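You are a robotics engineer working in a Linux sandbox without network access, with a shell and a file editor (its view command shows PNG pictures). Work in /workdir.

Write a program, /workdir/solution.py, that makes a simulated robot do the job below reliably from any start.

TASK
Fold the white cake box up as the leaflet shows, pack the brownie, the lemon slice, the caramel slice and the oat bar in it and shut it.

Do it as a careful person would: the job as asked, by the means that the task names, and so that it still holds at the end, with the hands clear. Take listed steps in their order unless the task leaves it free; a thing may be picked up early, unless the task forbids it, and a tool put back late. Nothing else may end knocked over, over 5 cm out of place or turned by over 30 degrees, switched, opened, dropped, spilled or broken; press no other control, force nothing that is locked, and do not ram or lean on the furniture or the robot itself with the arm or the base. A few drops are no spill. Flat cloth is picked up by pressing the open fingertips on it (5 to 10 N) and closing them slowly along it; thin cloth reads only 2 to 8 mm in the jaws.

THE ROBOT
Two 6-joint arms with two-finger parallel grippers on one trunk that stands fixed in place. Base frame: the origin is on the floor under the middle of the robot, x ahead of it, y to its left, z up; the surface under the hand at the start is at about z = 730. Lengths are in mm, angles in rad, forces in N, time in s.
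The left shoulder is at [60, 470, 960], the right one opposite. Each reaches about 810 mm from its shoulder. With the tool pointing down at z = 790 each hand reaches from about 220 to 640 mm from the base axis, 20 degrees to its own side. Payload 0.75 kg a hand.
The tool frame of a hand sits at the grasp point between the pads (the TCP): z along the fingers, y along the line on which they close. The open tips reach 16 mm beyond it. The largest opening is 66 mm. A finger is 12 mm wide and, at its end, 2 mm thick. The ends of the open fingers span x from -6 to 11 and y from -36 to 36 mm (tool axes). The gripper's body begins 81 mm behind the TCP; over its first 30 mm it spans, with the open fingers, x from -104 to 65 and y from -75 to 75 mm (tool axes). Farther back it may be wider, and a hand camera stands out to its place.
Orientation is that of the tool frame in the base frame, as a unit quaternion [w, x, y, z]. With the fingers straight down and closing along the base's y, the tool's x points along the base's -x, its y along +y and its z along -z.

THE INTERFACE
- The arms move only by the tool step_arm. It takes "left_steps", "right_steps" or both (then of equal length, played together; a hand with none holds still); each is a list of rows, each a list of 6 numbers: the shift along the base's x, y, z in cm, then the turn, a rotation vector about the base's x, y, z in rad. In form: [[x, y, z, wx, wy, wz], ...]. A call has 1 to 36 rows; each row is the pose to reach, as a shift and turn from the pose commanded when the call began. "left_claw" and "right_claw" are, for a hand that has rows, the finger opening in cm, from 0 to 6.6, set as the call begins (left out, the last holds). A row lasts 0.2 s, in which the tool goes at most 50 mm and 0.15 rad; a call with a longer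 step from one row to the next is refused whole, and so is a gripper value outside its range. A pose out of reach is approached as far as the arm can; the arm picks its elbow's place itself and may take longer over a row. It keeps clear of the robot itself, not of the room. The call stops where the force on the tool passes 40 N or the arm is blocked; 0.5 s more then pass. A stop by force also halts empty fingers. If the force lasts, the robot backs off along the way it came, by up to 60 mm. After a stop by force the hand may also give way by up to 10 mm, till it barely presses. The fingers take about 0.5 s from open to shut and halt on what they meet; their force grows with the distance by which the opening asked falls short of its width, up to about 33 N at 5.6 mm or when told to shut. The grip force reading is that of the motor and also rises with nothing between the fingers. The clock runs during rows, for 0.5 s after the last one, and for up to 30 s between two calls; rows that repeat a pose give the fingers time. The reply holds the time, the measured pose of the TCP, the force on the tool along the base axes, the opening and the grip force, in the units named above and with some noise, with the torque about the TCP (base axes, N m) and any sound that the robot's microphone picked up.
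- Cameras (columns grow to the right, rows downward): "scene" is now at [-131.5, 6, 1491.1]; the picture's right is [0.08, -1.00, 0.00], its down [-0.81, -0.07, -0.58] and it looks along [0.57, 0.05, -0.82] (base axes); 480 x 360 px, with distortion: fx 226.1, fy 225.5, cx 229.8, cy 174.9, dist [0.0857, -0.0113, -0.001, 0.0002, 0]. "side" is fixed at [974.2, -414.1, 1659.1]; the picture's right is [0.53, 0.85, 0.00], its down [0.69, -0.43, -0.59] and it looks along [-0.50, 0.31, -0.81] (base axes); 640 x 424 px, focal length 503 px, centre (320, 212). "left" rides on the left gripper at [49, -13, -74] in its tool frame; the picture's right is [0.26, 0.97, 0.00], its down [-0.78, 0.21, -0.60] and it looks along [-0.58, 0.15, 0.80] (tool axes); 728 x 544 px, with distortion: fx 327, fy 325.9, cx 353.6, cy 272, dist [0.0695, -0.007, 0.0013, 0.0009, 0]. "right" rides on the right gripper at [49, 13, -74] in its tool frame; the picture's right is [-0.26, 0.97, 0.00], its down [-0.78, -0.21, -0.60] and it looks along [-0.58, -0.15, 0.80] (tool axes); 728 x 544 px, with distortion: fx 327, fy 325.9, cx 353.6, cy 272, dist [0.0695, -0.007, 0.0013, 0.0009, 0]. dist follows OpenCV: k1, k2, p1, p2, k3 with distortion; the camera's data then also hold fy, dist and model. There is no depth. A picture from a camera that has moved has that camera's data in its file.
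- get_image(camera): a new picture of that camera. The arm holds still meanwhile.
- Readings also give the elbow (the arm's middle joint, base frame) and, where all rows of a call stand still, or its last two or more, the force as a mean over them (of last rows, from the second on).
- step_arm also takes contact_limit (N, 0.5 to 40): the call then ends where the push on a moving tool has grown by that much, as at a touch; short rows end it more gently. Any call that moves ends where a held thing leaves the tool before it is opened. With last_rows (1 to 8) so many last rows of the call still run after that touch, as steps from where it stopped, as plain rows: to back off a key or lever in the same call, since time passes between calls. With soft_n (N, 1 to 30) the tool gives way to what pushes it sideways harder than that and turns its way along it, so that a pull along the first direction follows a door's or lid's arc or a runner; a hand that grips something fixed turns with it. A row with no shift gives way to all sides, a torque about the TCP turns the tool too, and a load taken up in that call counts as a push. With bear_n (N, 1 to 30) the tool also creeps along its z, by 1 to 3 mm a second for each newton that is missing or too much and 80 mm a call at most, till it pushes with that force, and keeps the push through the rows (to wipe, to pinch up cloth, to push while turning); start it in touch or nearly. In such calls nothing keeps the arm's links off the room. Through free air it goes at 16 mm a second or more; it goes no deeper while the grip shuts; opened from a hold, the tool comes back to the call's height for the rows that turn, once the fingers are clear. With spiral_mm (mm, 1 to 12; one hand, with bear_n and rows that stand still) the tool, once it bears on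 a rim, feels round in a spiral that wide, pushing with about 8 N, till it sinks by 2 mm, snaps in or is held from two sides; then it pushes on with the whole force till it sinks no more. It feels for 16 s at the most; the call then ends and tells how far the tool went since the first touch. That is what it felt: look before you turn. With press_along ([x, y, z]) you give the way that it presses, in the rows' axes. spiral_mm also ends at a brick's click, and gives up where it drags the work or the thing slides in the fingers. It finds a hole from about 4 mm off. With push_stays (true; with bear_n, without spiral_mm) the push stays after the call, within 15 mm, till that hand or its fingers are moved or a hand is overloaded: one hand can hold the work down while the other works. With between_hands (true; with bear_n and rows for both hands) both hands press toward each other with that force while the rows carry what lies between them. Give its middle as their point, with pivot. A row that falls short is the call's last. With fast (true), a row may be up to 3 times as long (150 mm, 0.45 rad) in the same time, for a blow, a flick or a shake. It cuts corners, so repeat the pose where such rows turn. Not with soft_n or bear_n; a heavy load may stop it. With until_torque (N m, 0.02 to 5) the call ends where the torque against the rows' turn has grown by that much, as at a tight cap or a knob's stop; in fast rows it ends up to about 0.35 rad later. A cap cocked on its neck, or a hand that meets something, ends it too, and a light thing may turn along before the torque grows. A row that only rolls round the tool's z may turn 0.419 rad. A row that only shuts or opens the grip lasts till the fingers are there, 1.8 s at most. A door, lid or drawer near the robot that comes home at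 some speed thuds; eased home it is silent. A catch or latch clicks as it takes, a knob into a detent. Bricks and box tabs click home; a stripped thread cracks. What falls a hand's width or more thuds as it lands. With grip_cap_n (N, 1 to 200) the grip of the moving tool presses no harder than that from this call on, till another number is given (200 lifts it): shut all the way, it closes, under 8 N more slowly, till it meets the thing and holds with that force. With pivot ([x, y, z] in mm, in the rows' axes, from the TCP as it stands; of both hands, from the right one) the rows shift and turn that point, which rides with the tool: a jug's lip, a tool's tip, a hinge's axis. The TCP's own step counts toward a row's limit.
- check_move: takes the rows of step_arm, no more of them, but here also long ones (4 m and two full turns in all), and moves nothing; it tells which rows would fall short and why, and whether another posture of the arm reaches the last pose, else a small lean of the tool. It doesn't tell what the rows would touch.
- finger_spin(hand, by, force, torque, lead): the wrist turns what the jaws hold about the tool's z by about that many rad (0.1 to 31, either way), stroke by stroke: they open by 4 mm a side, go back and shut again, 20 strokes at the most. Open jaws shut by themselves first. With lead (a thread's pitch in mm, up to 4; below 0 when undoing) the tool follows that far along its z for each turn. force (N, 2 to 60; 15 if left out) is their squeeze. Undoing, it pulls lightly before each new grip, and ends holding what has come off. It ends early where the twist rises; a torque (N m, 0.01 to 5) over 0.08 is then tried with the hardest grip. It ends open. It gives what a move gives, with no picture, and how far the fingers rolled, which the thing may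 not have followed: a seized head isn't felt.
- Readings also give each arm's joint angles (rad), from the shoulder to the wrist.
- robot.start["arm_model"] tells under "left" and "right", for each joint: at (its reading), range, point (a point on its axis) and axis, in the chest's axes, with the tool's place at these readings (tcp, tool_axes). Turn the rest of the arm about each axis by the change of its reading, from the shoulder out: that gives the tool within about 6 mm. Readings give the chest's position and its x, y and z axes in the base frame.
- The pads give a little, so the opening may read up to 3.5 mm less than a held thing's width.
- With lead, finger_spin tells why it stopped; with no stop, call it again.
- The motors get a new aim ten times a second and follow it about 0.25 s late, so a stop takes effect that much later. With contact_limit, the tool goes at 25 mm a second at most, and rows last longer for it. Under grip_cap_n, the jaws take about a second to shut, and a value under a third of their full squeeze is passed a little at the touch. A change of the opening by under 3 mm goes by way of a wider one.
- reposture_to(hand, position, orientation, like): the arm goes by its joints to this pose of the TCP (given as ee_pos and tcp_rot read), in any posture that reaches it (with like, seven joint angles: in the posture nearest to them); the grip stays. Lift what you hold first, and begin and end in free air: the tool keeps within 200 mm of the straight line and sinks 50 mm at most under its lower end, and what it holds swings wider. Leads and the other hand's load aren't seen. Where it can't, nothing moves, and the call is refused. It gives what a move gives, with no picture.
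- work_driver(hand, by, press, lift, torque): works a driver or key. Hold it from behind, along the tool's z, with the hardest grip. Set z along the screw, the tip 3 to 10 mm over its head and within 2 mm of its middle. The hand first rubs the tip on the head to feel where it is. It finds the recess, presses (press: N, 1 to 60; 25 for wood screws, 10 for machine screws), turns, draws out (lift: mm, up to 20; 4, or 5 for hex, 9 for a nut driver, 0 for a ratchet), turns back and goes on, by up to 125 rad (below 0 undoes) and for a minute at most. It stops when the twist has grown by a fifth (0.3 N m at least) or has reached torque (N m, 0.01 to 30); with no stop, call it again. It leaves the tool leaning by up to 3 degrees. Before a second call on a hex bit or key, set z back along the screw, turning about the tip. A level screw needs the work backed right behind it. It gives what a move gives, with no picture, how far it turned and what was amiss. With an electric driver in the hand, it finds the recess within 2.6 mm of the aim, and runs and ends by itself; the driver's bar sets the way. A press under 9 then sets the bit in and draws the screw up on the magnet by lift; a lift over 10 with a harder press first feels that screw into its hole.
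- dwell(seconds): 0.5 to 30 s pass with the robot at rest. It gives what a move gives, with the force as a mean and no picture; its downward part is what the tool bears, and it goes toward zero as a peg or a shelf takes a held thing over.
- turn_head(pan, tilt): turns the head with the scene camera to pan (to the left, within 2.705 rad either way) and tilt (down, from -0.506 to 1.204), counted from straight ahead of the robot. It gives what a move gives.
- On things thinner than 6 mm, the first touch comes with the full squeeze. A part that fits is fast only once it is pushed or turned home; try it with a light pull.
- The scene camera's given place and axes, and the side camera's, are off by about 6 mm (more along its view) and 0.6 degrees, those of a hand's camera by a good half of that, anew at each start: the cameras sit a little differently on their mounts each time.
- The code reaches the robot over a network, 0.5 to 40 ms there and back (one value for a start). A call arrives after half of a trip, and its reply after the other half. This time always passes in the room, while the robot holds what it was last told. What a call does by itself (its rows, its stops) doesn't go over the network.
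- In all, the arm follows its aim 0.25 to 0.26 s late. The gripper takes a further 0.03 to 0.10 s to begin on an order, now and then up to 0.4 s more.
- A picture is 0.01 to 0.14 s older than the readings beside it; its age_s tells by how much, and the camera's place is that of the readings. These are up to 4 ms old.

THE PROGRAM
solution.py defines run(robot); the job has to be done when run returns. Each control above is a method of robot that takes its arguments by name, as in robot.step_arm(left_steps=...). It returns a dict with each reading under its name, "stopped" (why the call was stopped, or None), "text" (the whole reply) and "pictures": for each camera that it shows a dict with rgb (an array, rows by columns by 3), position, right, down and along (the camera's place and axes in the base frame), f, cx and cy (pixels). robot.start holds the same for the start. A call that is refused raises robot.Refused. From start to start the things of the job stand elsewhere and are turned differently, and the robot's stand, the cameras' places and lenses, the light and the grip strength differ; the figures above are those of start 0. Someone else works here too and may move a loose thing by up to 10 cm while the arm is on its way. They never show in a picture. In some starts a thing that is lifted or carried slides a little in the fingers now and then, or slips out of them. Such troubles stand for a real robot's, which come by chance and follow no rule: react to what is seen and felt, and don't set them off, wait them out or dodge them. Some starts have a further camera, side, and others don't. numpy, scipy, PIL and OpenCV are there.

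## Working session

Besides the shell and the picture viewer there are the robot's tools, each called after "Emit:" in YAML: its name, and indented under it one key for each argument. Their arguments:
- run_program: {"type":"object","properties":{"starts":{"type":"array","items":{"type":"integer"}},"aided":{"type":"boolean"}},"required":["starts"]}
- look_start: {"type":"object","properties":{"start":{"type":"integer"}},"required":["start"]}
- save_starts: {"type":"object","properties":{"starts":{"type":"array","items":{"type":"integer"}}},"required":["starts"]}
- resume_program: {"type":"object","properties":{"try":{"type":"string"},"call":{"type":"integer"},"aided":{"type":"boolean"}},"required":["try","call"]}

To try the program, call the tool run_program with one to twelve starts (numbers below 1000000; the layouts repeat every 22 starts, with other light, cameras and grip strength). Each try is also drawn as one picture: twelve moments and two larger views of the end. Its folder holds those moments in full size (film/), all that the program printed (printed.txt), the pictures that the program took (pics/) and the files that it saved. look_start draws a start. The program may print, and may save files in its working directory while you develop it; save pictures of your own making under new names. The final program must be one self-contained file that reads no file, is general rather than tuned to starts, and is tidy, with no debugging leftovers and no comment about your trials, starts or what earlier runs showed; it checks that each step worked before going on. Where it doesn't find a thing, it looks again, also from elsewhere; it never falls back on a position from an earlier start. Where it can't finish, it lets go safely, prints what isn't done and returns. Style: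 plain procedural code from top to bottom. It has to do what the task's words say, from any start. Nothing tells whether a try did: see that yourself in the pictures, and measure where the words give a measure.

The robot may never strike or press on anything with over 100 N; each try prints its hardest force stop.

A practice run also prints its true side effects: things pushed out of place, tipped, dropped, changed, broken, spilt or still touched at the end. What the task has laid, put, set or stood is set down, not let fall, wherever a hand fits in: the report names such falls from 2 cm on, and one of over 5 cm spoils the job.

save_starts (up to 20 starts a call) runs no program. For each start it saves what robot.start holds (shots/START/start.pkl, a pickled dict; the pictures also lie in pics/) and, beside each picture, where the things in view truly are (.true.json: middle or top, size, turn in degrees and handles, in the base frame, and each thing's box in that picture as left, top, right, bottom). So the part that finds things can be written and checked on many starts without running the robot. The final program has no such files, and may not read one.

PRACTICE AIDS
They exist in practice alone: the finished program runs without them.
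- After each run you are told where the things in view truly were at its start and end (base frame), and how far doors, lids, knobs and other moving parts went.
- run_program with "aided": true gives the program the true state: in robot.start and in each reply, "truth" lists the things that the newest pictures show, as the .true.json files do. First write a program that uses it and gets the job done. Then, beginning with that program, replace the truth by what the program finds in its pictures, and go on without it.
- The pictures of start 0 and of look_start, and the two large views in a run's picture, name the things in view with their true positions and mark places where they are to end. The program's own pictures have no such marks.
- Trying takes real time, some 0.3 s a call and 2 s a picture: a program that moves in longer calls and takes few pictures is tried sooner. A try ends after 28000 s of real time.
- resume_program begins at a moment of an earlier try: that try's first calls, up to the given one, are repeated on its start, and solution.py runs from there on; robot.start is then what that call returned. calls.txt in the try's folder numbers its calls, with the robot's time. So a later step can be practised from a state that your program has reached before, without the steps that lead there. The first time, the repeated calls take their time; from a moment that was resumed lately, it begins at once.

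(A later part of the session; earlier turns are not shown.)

```bash
cd /workdir && ls && wc -l src/*.py && cat src/e_work.py src/f_fold.py
```

```text
__pycache__
b.sh
dev
j.sh
l.sh
pics
q.sh
r.sh
runs
s.sh
shots
solution.py
src
start0
t.sh
  267 src/a_arm.py
  372 src/b_see.py
  150 src/c_cal.py
   60 src/d_cake.py
  197 src/e_work.py
  280 src/f_fold.py
  196 src/g_pack.py
  115 src/h_run.py
 1637 total
# ---------------------------------------------------------------- working at the box

def angle(name):
    """A panel's angle as last seen, in degrees."""
    return BOX[INDEX[name]] / DEG


def expect(angles):
    """Sets the angles (degrees) that panels should have now; the next look starts from them."""
    BOX[[INDEX[name] for name in angles]] = vec(*angles.values()) * DEG


def pointing(along, across):
    """The tool frame whose fingers point along one direction and close along the other."""
    z = unit(along)
    y = unit(across - z * (across @ z))
    return np.column_stack([np.cross(y, z), y, z])


def slanted(toward_x, toward_y, across):
    """Fingers that slant from straight down by these degrees toward x and y."""
    return pointing(vec(np.tan(toward_x * DEG), np.tan(toward_y * DEG), -1), across)


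def at(point, tool, push=(0, 0, 0), finger=0.0):
    """The pose that brings the fingertips to a point of the box's frame and pushes there.

    With finger, it is the one fingertip that far along the tool's y that does so.
    """
    turn = rot_z(BOX[0])
    lever, push = turn @ tool @ EY * finger, turn @ push
    return vec(*BOX[-2:], TABLE) + turn @ point - lever, turn @ tool, np.r_[push, np.cross(lever, push) / 1000]


def headroom():
    """A height at which the fingertips pass over the box."""
    return max(placed(panel_frames(BOX), EDGE_OWNER, EDGE_POINT)[:, 2].max() - TABLE + 25, 60)


def aside():
    """Where the left hand waits while the right one works alone."""
    return at((0, 350, 140), slanted(0, -15, EY))


def hold(robot, hand, point, tool, force):
    """Holds the box down with a hand's shut fingers, unless they do so there already."""
    pose, aim = at(point, tool, -force * EZ), ARM[hand]["aim"]
    if len(aim) < 3 or aim[2][2] > -force / 2 or np.linalg.norm(aim[0] - pose[0]) > 12:
        travel(robot, {hand: at(point + 9 * EZ, tool)}, headroom() + 20, {hand: 0})
        move(robot, {hand: [at(point, tool), pose]}, 4)


def rise(robot, height, hands=HANDS):
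    move(robot, {hand: [ARM[hand]["aim"][:2], raised(ARM[hand]["aim"], height)] for hand in hands})


def let_go(robot):
    """Opens jaws that have something between them, draws both hands up out of the work and parks them."""
    claws = {hand: 66 for hand in HANDS if ARM[hand]["width"] > 1}
    for hand in HANDS * 2:
        point, tool = pose_of(hand)
        try:
            move(robot, {hand: [ARM[hand]["aim"][:2]] * 2}, claws=claws)
            move(robot, {hand: [ARM[hand]["aim"][:2]]}, grip_cap_n=200)
            if np.linalg.norm(point - parked(hand)[0]) > 40:
                move(robot, {hand: [(point + 14 * EZ, tool), (point + 14 * EZ - 50 * tool[:, 2], tool)]}, 15)
                travel(robot, {hand: parked(hand)}, headroom() + 40)
        except (Stopped, robot.Refused):
            continue
    try:
        reset_arms(robot)
    except robot.Refused:
        halted(HANDS)


def attempt(robot, action, *arguments):
    """Does an action; if the robot stops it on the way, the hands let go. Tells whether it went undisturbed."""
    try:
        action(robot, *arguments)
        if not any(ARM[hand]["unsure"] for hand in HANDS):
            return True
    except (Stopped, robot.Refused):
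        pass
    let_go(robot)
    return False


def believe(views, guesses, moved):
    """Takes over the box's state from the views, if they show the box and the moved panels well."""
    box, doubt, seen = track(views, guesses, moved)
    shown, due = support(seen, box, ALL_PANELS)
    if (shown < max(0.52 * due, 20) or max(doubt[-2:]) > 1.5
            or any(np.dot(support(seen, box, family([name])), (1, -0.4)) < -2 for name in moved)):
        return False
    BOX[:] = box
    return True


def look_round(robot, moved):
    """Finds the box anew: first with the scene camera, then from three sides with the hands."""
    height = 270 if "lid" in moved or "back" in moved else max(headroom() + 20, 130)
    for _ in range(2):
        travel(robot, {hand: parked(hand) for hand in HANDS}, height)
        views, before = [take(robot, "scene")], BOX.copy()
        found = find_box(views[0], BOX, BOX[0] + np.arange(-45, 46, 5) * DEG)
        if found is not None:
            BOX[:] = found
        for hand, point, tool in (("right", (0, -250), slanted(0, 10, -EX)), ("right", (0, -90), slanted(0, 5, -EX)),
                                  ("left", (-50, 160), slanted(5, -20, EX))):
            travel(robot, {hand: at((*point, height), tool)}, claws={hand: 66})
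            views.append(take(robot, hand))
            travel(robot, {hand: raised(parked(hand), height)})
        if believe(views, [before, BOX], moved):
            return
    raise GiveUp("the box can't be made out")


def look(robot, hand, pose, moved):
    """Looks at the box from a pose, and from elsewhere if that doesn't show it well."""
    travel(robot, {hand: pose}, pose[0][2] - TABLE, {hand: 66})
    if not believe([take(robot, hand)], [BOX], moved):
        look_round(robot, moved)


def lane():
    """The y at which the blank, with its front wall flat, lies clear of the tray."""
    return np.clip(ROOM["tray"][:, 1].min() - 220, -175, -150)


def place_for(side):
    """Where the box has to lie (x, y, turn) for the hands to reach a side wall past the robot's body and the leaflet."""
    return vec(np.clip(ROOM["depth"] - 170, 400, 416) - 36 * (side == "far"), lane(), 0)


def beside_tray():
    """Where the box is packed."""
    return vec(380, np.clip(ROOM["tray"][:, 1].min() - 112, -62, -47), 0)


def lies_at(place, within):
    return np.linalg.norm(BOX[-2:] - place[:2]) < within and abs(BOX[0] - place[2]) < within / 200


def pressing(hand, spot, height, push=(0, 0, 0)):
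    """A pose for shut fingers on or over a spot of the blank, leaning as far as the arm's reach asks.

    Near its shoulder the arm is stiff, and the push is eased.
    """
    point = at((*spot, height), DOWN)[0]
    away = (point - SHOULDER[hand])[:2]
    lean = np.arcsin(np.clip((np.linalg.norm(away) - 520) / 216, 0, 0.68)) / DEG
    share = np.interp(np.linalg.norm(away), (300, 450), (0.55, 1))
    return point, tool_frame(np.arctan2(*away[::-1]) / DEG, lean, 80 * SIGN[hand]), np.r_[push, 0, 0, 0] * share


def drag_blank(robot, place):
    """Slides the flat blank with the fingertips of both hands, first away from the tray and the leaflet."""
    spots = {hand: (np.clip(330 - at((0, y, 0), DOWN)[0][0], -30, 50), y) for hand, y in zip(HANDS, (120, -170))}
    travel(robot, {hand: pressing(hand, spots[hand], 12) for hand in HANDS}, 90, {hand: 0 for hand in HANDS})
    move(robot, {hand: [pressing(hand, spots[hand], 2), pressing(hand, spots[hand], 2, -8 * EZ)] for hand in HANDS}, 5)
    start = BOX[[-2, -1, 0]]
    corner = np.r_[np.minimum(start, place)[:2], (start[2] + place[2]) / 2]
    ways = {hand: [ARM[hand]["aim"]] for hand in HANDS}
    for stage in (corner, place):
        BOX[[-2, -1, 0]] = stage
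        for hand in HANDS:
            onward = pressing(hand, spots[hand], 2)[0] - ways[hand][-1][0]
            if np.linalg.norm(onward) > 3:
                ways[hand].append(pressing(hand, spots[hand], 2, 3.5 * unit(onward) - 8 * EZ))
    move(robot, {hand: ways[hand] + ways[hand][-1:] * (5 - len(ways[hand])) for hand in HANDS}, 8)
    move(robot, {hand: [pressing(hand, spots[hand], height) for height in (2, 70)] for hand in HANDS}, 12)


def carry_box(robot, place):
    """Slides the box by its far wall."""
    def grip(height):
        return at((101.6, -35, height), slanted(0, 18, -EX))

    travel(robot, {"right": grip(70), "left": aside()}, headroom(), {"right": 44})
    move(robot, {"right": [grip(28)]}, 12)
    move(robot, {"right": [grip(28)] * 5}, claws={"right": 0}, grip_cap_n=20)
    BOX[[-2, -1, 0]] = place
    move(robot, {"right": [grip(28)] * 2}, 8)
    move(robot, {"right": [grip(28)] * 3 + [grip(70)]}, 15, {"right": 30}, grip_cap_n=200)


def bring_box(robot, place, within):
    """Brings the box to a place (x, y, turn), unless it is that near to it already."""
    for _ in range(5):
        if lies_at(place, within):
            return
        attempt(robot, carry_box if angle("far wall") > 70 else drag_blank, place)
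        look(robot, "right", at((0, -90, headroom() + 20), slanted(0, 0, -EX)), {})
        within += 2
    raise GiveUp("the box can't be slid to where the hands can work on it")


# ---------------------------------------------------------------- folding

# The panels that are simply folded up: where the right hand looks from, where along the crease it
# lifts the edge and where it folds, the angle that should stay, the angle to fold to, and the force.
FOLDS = {"near wall": ((-112, -70, 75), -70, -55, 86, 150, 7),
         "far wall": ((112, -70, 75), -70, -55, 86, 150, 12),
         "near wing": ((-107, -235, 75), -235, -205, 91, 157, 7),
         "far wing": ((107, -235, 75), -235, -205, 91, 157, 7),
         "flap": ((-35, -275, 115), 0, 0, 52, 100, 5)}

# Ways to pinch a flat panel: how far inside the crease it is pinned, how far the other fingertip dips, and the squeeze.
PINCHES = ((2, 2.6, 20), (6, 3.3, 16), (6, 2.9, 14))


def hinge(name, station):
    """A point so far along a panel's crease, the way and length that the flat panel leads off, and how to turn the jaws."""
    crease, out = PANELS[INDEX[name]][2:4]
    across, along = (-EX, EY) if out[0] else (EY, EX)
    crease, out = vec(*crease, 0) + along * station, vec(*out, 0)
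    steps = np.arange(0, 60, 0.25)
    return crease, out, steps[PLAN[blank_cell(crease + np.outer(steps, out))] == INDEX[name]].max(), across


def prise(robot, name, station, turn):
    """Lifts the edge of a panel off the table with the right hand.

    One fingertip pins the card beside the crease, the other closes on the panel's edge,
    and the hand tips over the first one. The pinch is varied from turn to turn.
    """
    def pose(lean, opening, force=0, height=0, inward=0, leverage=1):
        point, tool, push = at(pin + height * EZ, pointing(out * np.tan(lean * DEG) - EZ, across),
                               -force * EZ - inward * out, -(out @ across) * opening / 2)
        return point, tool, push * vec(1, 1, 1, leverage, leverage, leverage)

    crease, out, length, across = hinge(name, station)
    inside, dip, squeeze = PINCHES[(turn + int(out.sum() > 0)) % len(PINCHES)]
    pin, span = crease + BOARD * EZ - inside * out, length * np.cos(angle(name) * DEG) + inside - 1
    level, wide = -dip / span / DEG, min(span + 9, 66)
    force = np.interp(stretch("right", *pose(0, span)[:2]), (270, 420), (17, 22))
    travel(robot, {"right": pose(level, wide, 0, 8)}, 60, {"right": wide})
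    move(robot, {"right": [pose(level, wide), pose(level, wide, 10, leverage=0), pose(level, wide, force, leverage=0.4)]}, 3)
    move(robot, {"right": [pose(level, span, force, 0, 2, 0.4)] * 6}, 4, {"right": span - 13}, grip_cap_n=13)
    move(robot, {"right": [pose(lean, span, force + 3, 0, 4) for lean in (0, 3)]}, 8)
    move(robot, {"right": [pose(lean, span, np.interp(lean, (24, 40), (force + 3, 14)), 0, np.interp(lean, (24, 40), (4, 3)))
                           for lean in np.r_[4:12:2, 12:24, 24:41:2]]}, 8, grip_cap_n=squeeze)
    robot.dwell(seconds=2)
    move(robot, {"right": [pose(40, span, 0, 4)]}, claws={"right": span + 2})
    move(robot, {"right": [pose(40, 66, 0, 6), pose(level, 66, 0, 30)]}, 30, {"right": 66}, grip_cap_n=200)


def sweep(robot, name, station, end, force):
    """Folds a lifted panel over to the angle end with the inside of a right finger and holds it there to set."""
    def pose(fold, gap=0, load=1):
        along, face = (out * np.cos(a * DEG) + EZ * np.sin(a * DEG) for a in (fold, fold + 90))
        point = crease + BOARD / 2 * (EZ - face) + length * along - 11 * (EZ if fold < 90 else along) + gap * out
        tool = pointing(out * np.tan(np.interp(fold, (40, 90), (-10, 0)) * DEG) + EY * np.tan(slant * DEG) - EZ, across)
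        push = (face * np.interp(fold, (start, min(start + 20, end - 13), end - 12, end), (0, 5, 5, force))
                - along * np.interp(fold, (35, 60), (5, 0)))
        return at(np.maximum(point, (-np.inf, -np.inf, 3)), tool, load * push, (out @ across) * 33)

    crease, out, length, across = hinge(name, station)
    start, slant = min(angle(name), 80), 20 * (name == "far wall")
    beside = pose(start, 6, 0)
    travel(robot, {"right": (beside[0] + 30 * EZ, beside[1])}, claws={"right": 66})
    move(robot, {"right": [beside] + [pose(fold) for fold in np.r_[start, np.linspace(start, end, 28)]]}, 8)
    robot.dwell(seconds=10)
    clear = pose(min(90, end - 20), 10, 0)
    move(robot, {"right": [pose(fold, 0, 0) for fold in (150, 130, 110, 90) if fold < end] + [clear, raised(clear, 75)]}, 15)


def fold_panel(robot, name, place, holder):
    """Folds a wall, a wing or the flap up until it stays there; the left hand holds the box as holder says."""
    eye, lift_at, fold_at, wanted, end, force = FOLDS[name]
    moved = {name: (0, 130), **{panel[0]: (-45, 5) for panel in PANELS if panel[1] == name}}
    swept_from = -90
    for turn in range(16):
        look(robot, "right", at(eye, slanted(0, 0, hinge(name, lift_at)[3])), moved)
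        if abs(angle(name) - swept_from) < 5 and swept_from < 45:
            look_round(robot, moved)
        if angle(name) >= wanted:
            return
        if not lies_at(place, 25):
            bring_box(robot, place, 12)
        elif not attempt(robot, hold, "left", *holder):
            look_round(robot, moved)
        elif angle(name) < max(14, min(swept_from + 3, 25)):
            attempt(robot, prise, name, lift_at, turn)
        elif attempt(robot, sweep, name, fold_at, end, force):
            swept_from, end, force, wanted = angle(name), end + 1, min(force + 4, 15), wanted - 1
    raise GiveUp("the " + name + " is not folded up")


def fold_walls(robot):
    for side in ("far", "near"):
        bring_box(robot, place_for(side), 12)
        fold_panel(robot, side + " wall", place_for(side), (vec(0, 100, BOARD), tool_frame(-70, 40, 0), 18))
        rise(robot, 90)


def push_ear(robot, side, pusher, start, end):
    """Folds the ear on a hand's side from the angle start to end and holds it there, while the other hand holds the wall."""
    def pose(hand, outward, onward, height=30):
        lean = 48 if (hand, side) == ("left", "far") else 45
        return at((SIDES[side] * (101.6 + outward), SIGN[hand] * (83 + onward), height),
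                  slanted(0, -SIGN[hand] * lean, SIGN[hand] * EX))

    holder, grip = ("left", -20) if pusher == "right" else ("right", -55)
    outside, opening = np.clip(16 - start, 24, 38), 3 + 37 * np.tan((180 - end) * DEG)
    travel(robot, {holder: pose(holder, 0, grip, 80), pusher: pose(pusher, outside, 28, 80)}, 100, {holder: 50, pusher: 0})
    move(robot, {holder: [pose(holder, 0, grip, 25)]}, 12)
    move(robot, {holder: [pose(holder, 0, grip, 25)] * 3}, claws={holder: 0}, grip_cap_n=200)
    move(robot, {pusher: [pose(pusher, outside, 28), pose(pusher, -20, 28), pose(pusher, -32, 15)]}, 8)
    move(robot, {pusher: [pose(pusher, -20, 15)] + [pose(pusher, -7, onward) for onward in (15, 0, -10, -20, -33)]},
         15, {pusher: 52})
    move(robot, {pusher: [pose(pusher, BOARD / 2 - opening / 2, -33)] * 2}, 15, {pusher: opening})
    robot.dwell(seconds=10)
    move(robot, {pusher: [pose(pusher, -12, onward) for onward in (-33, -20, -10, 0, 10)] + [pose(pusher, -12, 22, 80)]},
         8, {pusher: 52})
    move(robot, {holder: [pose(holder, 0, grip, 25)] * 2 + [pose(holder, 0, grip, 80)]}, 15, {holder: 40})


def fold_ears(robot):
    """Folds the four ears in until they stay nearly square."""
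    places = {"near": place_for("near"), "far": vec(352, lane(), 4 * DEG)}
    for side, (pusher, ear) in itertools.product(SIDES, (("right", " back ear"), ("left", " front ear"))):
        for end in (148, 150, 152, 154):
            if angle(side + ear) < 72:
                bring_box(robot, places[side], 12)
                attempt(robot, push_ear, side, pusher, angle(side + ear), end)
                travel(robot, {"left": aside()})
                look(robot, "right", at((SIDES[side] * 65, -75, 95), slanted(0, 0, -EX)),
                     {side + " wall": (70, 110), side + ear: (-45, 120)})
        if angle(side + ear) < 72:
            raise GiveUp("the " + side + ear + " is not folded in")


def hold_base(robot):
    hold(robot, "right", vec(20, -40, BOARD), tool_frame(70, 35, -90), 13)


def crease_front(robot):
    """Takes the end of the front wall in the left hand, creases it upright and then lifts the wall by it."""
    def pose(wall, slope, push=0, back=0, way=0):
        ray, along, off = (vec(0, np.cos(a * DEG), np.sin(a * DEG)) for a in (wall, slope, way))
        return at(vec(-55, 86.6, BOARD / 2) + 58 * ray + 22 * along + back * off, pointing(-along, EY), push * EZ)

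    lies = angle("front") + angle("top") + angle("inner")
    start = max(angle("front"), 5), np.clip(lies, 50, 92)
    hold_base(robot)
    travel(robot, {"left": pose(*start, 0, 35, lies)}, 70, {"left": 60})
    move(robot, {"left": [pose(*start)]}, 6)
    move(robot, {"left": [pose(*start)] * 5}, claws={"left": 0}, grip_cap_n=200)
    for first, last in (((*start, -5), (0, 92, -5)), ((0, 92, 4), (48, 92, 4))):
        move(robot, {"left": [pose(*stage) for stage in np.linspace(first, last, 12)]})
        robot.dwell(seconds=10)
    move(robot, {"left": [pose(27, 78)]}, 4)
    move(robot, {"left": [pose(27, 78)] * 3 + [pose(27, 78, 0, 55, 80)]}, 10, {"left": 66})


def roll_front(robot):
    """Stands the front wall up with one left finger; then the other strokes its end down over the ears."""
    def pose(y, z, slant, sideways=0, opening=66, force=0):
        return at((-56, y, z), slanted(sideways, -slant, EY), -force * EZ, opening / 2)

    start, bend = angle("front") * DEG, angle("top") + angle("inner")
    y, z = 97 + 58 * np.cos(start), max(58 * np.sin(start) - 9, 3)
    overhang, high = max(52 * np.cos(start + bend * DEG), 0), np.interp(bend, (58, 80), (50, 45))
    travel(robot, {"left": pose(y + overhang, z + 30, 47)}, headroom(), {"left": 66})
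    move(robot, {"left": [pose(y, z, 47), pose(y - 18, z, 47)] + [
        pose(88 + high * np.cos(fold), high * np.sin(fold), 45)
        for fold in np.linspace(np.arctan2(z, y - 106), np.pi / 2, 10)]}, 8)
    move(robot, {"left": [pose(88, high, slant) for slant in (50, 55, 60, 65, 70)] + [pose(89, 33, 70)]}, 6)
    move(robot, {"left": [pose(88, 45, 70, 0, 34)] * 2}, claws={"left": 34})
    move(robot, {"left": [pose(88, 44, 45, 0, 34), pose(88, 37, 25, 15, 34), pose(88, 28, 3, 20, 34)]}, 3)
    move(robot, {"left": [pose(88, 28, 3, 20, 20)]}, 10, {"left": 20})
    move(robot, {"left": [pose(88, 15, 3, 20, 20, 6)]}, 3)


def tabs_clicked():
    return " ".join(SOUNDS).count("click") >= 2


def lock_front(robot):
    """Doubles the front wall over and pinches it with the left hand; the right presses its tabs into the slots."""
    def press(height, force=0):
        return at((84, 82, height), tool_frame(120, 10, 0), -force * EZ)

    pinch = at((-56, 83.2, 15), slanted(20, 0, EY), -5 * EZ)
    hold_base(robot)
    roll_front(robot)
    move(robot, {"left": [pinch] * 5}, claws={"left": 0}, grip_cap_n=200)
    travel(robot, {"right": press(66)}, 80, {"right": 14})
    move(robot, {"right": [press(56, force) for force in (0, 10, 10, 18, 18)]}, 3)
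    move(robot, {"left": [pinch] * 5}, claws={"left": 0}, grip_cap_n=5)
    for force in range(22, 41, 3):
        move(robot, {"right": [press(55, force)] * 4})
        felt = ARM["right"]["force"][2]
        if felt > 35 or force > 27 and (felt > 32 or tabs_clicked()):
            break
    move(robot, {"left": [pinch] * 8}, claws={"left": 66}, grip_cap_n=200)
    move(robot, {"left": [at(point, slanted(20, 0, EY)) for point in ((-56, 83, 15), (-76, 83, 70), (-100, 130, 110))]}, 15)
    rise(robot, 100, ["right"])


def fold_front(robot):
    """Raises the front wall and rolls it over until both tabs have clicked into their slots."""
    moved = {"front": (0, 96), "top": (0, 96), "inner": (0, 130)}
    SOUNDS.clear()
    for turn in range(20):
        if angle("front") + angle("top") + angle("inner") < 12:
            bring_box(robot, vec(352, lane(), 4 * DEG), 15)
            travel(robot, {"left": aside()})
            attempt(robot, prise, "inner", -15, turn)
            look(robot, "right", at((-40, 150, 90), slanted(0, 14, EY)), {"inner": (0, 40)})
            continue
        if angle("front") < 12 or angle("top") + angle("inner") < 35:
            bring_box(robot, vec(352, max(lane(), -160), 4 * DEG), 15)
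            attempt(robot, crease_front)
        else:
            bring_box(robot, vec(365, -138, 3 * DEG), 12)
            attempt(robot, lock_front)
        if tabs_clicked():
            expect({"front": 89.5, "top": 86, "inner": 93.5, "near front ear": 90, "far front ear": 90})
            LOCKED.extend(family(["top", "near front ear", "far front ear"]))
            moved = {"front": (40, 90)}
        travel(robot, {"right": at((60, -150, 100), slanted(0, 25, EY))}, 100)
        look(robot, "left", at((-60, 135, 125), slanted(0, -18, EY)), moved)
        if LOCKED and angle("front") > 80:
            expect({"front": 89.5})
            LOCKED.append(INDEX["front"])
            return
    raise GiveUp("the front wall's tabs are not locked")


def raise_lid(robot):
    """Pinches both wings square, and raises the back wall and the lid by the near one."""
    def pose(x, fold, height=0):
        along, face = (vec(0, -np.cos(a * DEG), np.sin(a * DEG)) for a in (fold, fold + 90))
        return at(vec(x, -86.5, BOARD / 2) + 150 * along + (22 + height) * face, slanted(0, 25 - 0.65 * fold, -EX))

    start = max(angle("back"), 0)
    hold_front(robot)
    for x in (96.5, -96.5):
        move(robot, {"right": [raised(ARM["right"]["aim"], headroom()), pose(x, start, 50), pose(x, start)]},
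             claws={"right": 40})
        move(robot, {"right": [pose(x, start)] * 8}, claws={"right": 0}, grip_cap_n=14)
        if x < 0:
            move(robot, {"right": [pose(x, fold) for fold in np.linspace(start, 85, 18)]})
            robot.dwell(seconds=10)
        move(robot, {"right": [ARM["right"]["aim"]] * 3}, claws={"right": 30}, grip_cap_n=200)
    rise(robot, 250, ["right"])


def hold_front(robot):
    hold(robot, "left", vec(0, 76, 54), tool_frame(-90, 50, 90), 13)


def fold_lid(robot):
    """Folds the lid's wings and flap in."""
    travel(robot, {hand: parked(hand) for hand in HANDS}, 130)
    tray = find_tray(take(robot, "scene"))
    ROOM["tray"] = ROOM["tray"] if tray is None else tray
    place, holder = beside_tray() + vec(26, -8, 0), (vec(-20, -55, BOARD), tool_frame(-70, 38, 90), 18)
    bring_box(robot, place, 10)
    for name in ("near wing", "far wing", "flap"):
        fold_panel(robot, name, place, holder)


def fold_back(robot):
    """Raises the back wall with the lid."""
    bring_box(robot, beside_tray(), 10)
    for _ in range(3):
        attempt(robot, raise_lid)
        expect({"near wing": 90, "far wing": 90})
        look(robot, "right", at((-40, -190, 250), slanted(0, 0, EY)), {"back": (0, 90)})
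        if angle("back") > 14:
            return
    raise GiveUp("the back wall is not raised")
```

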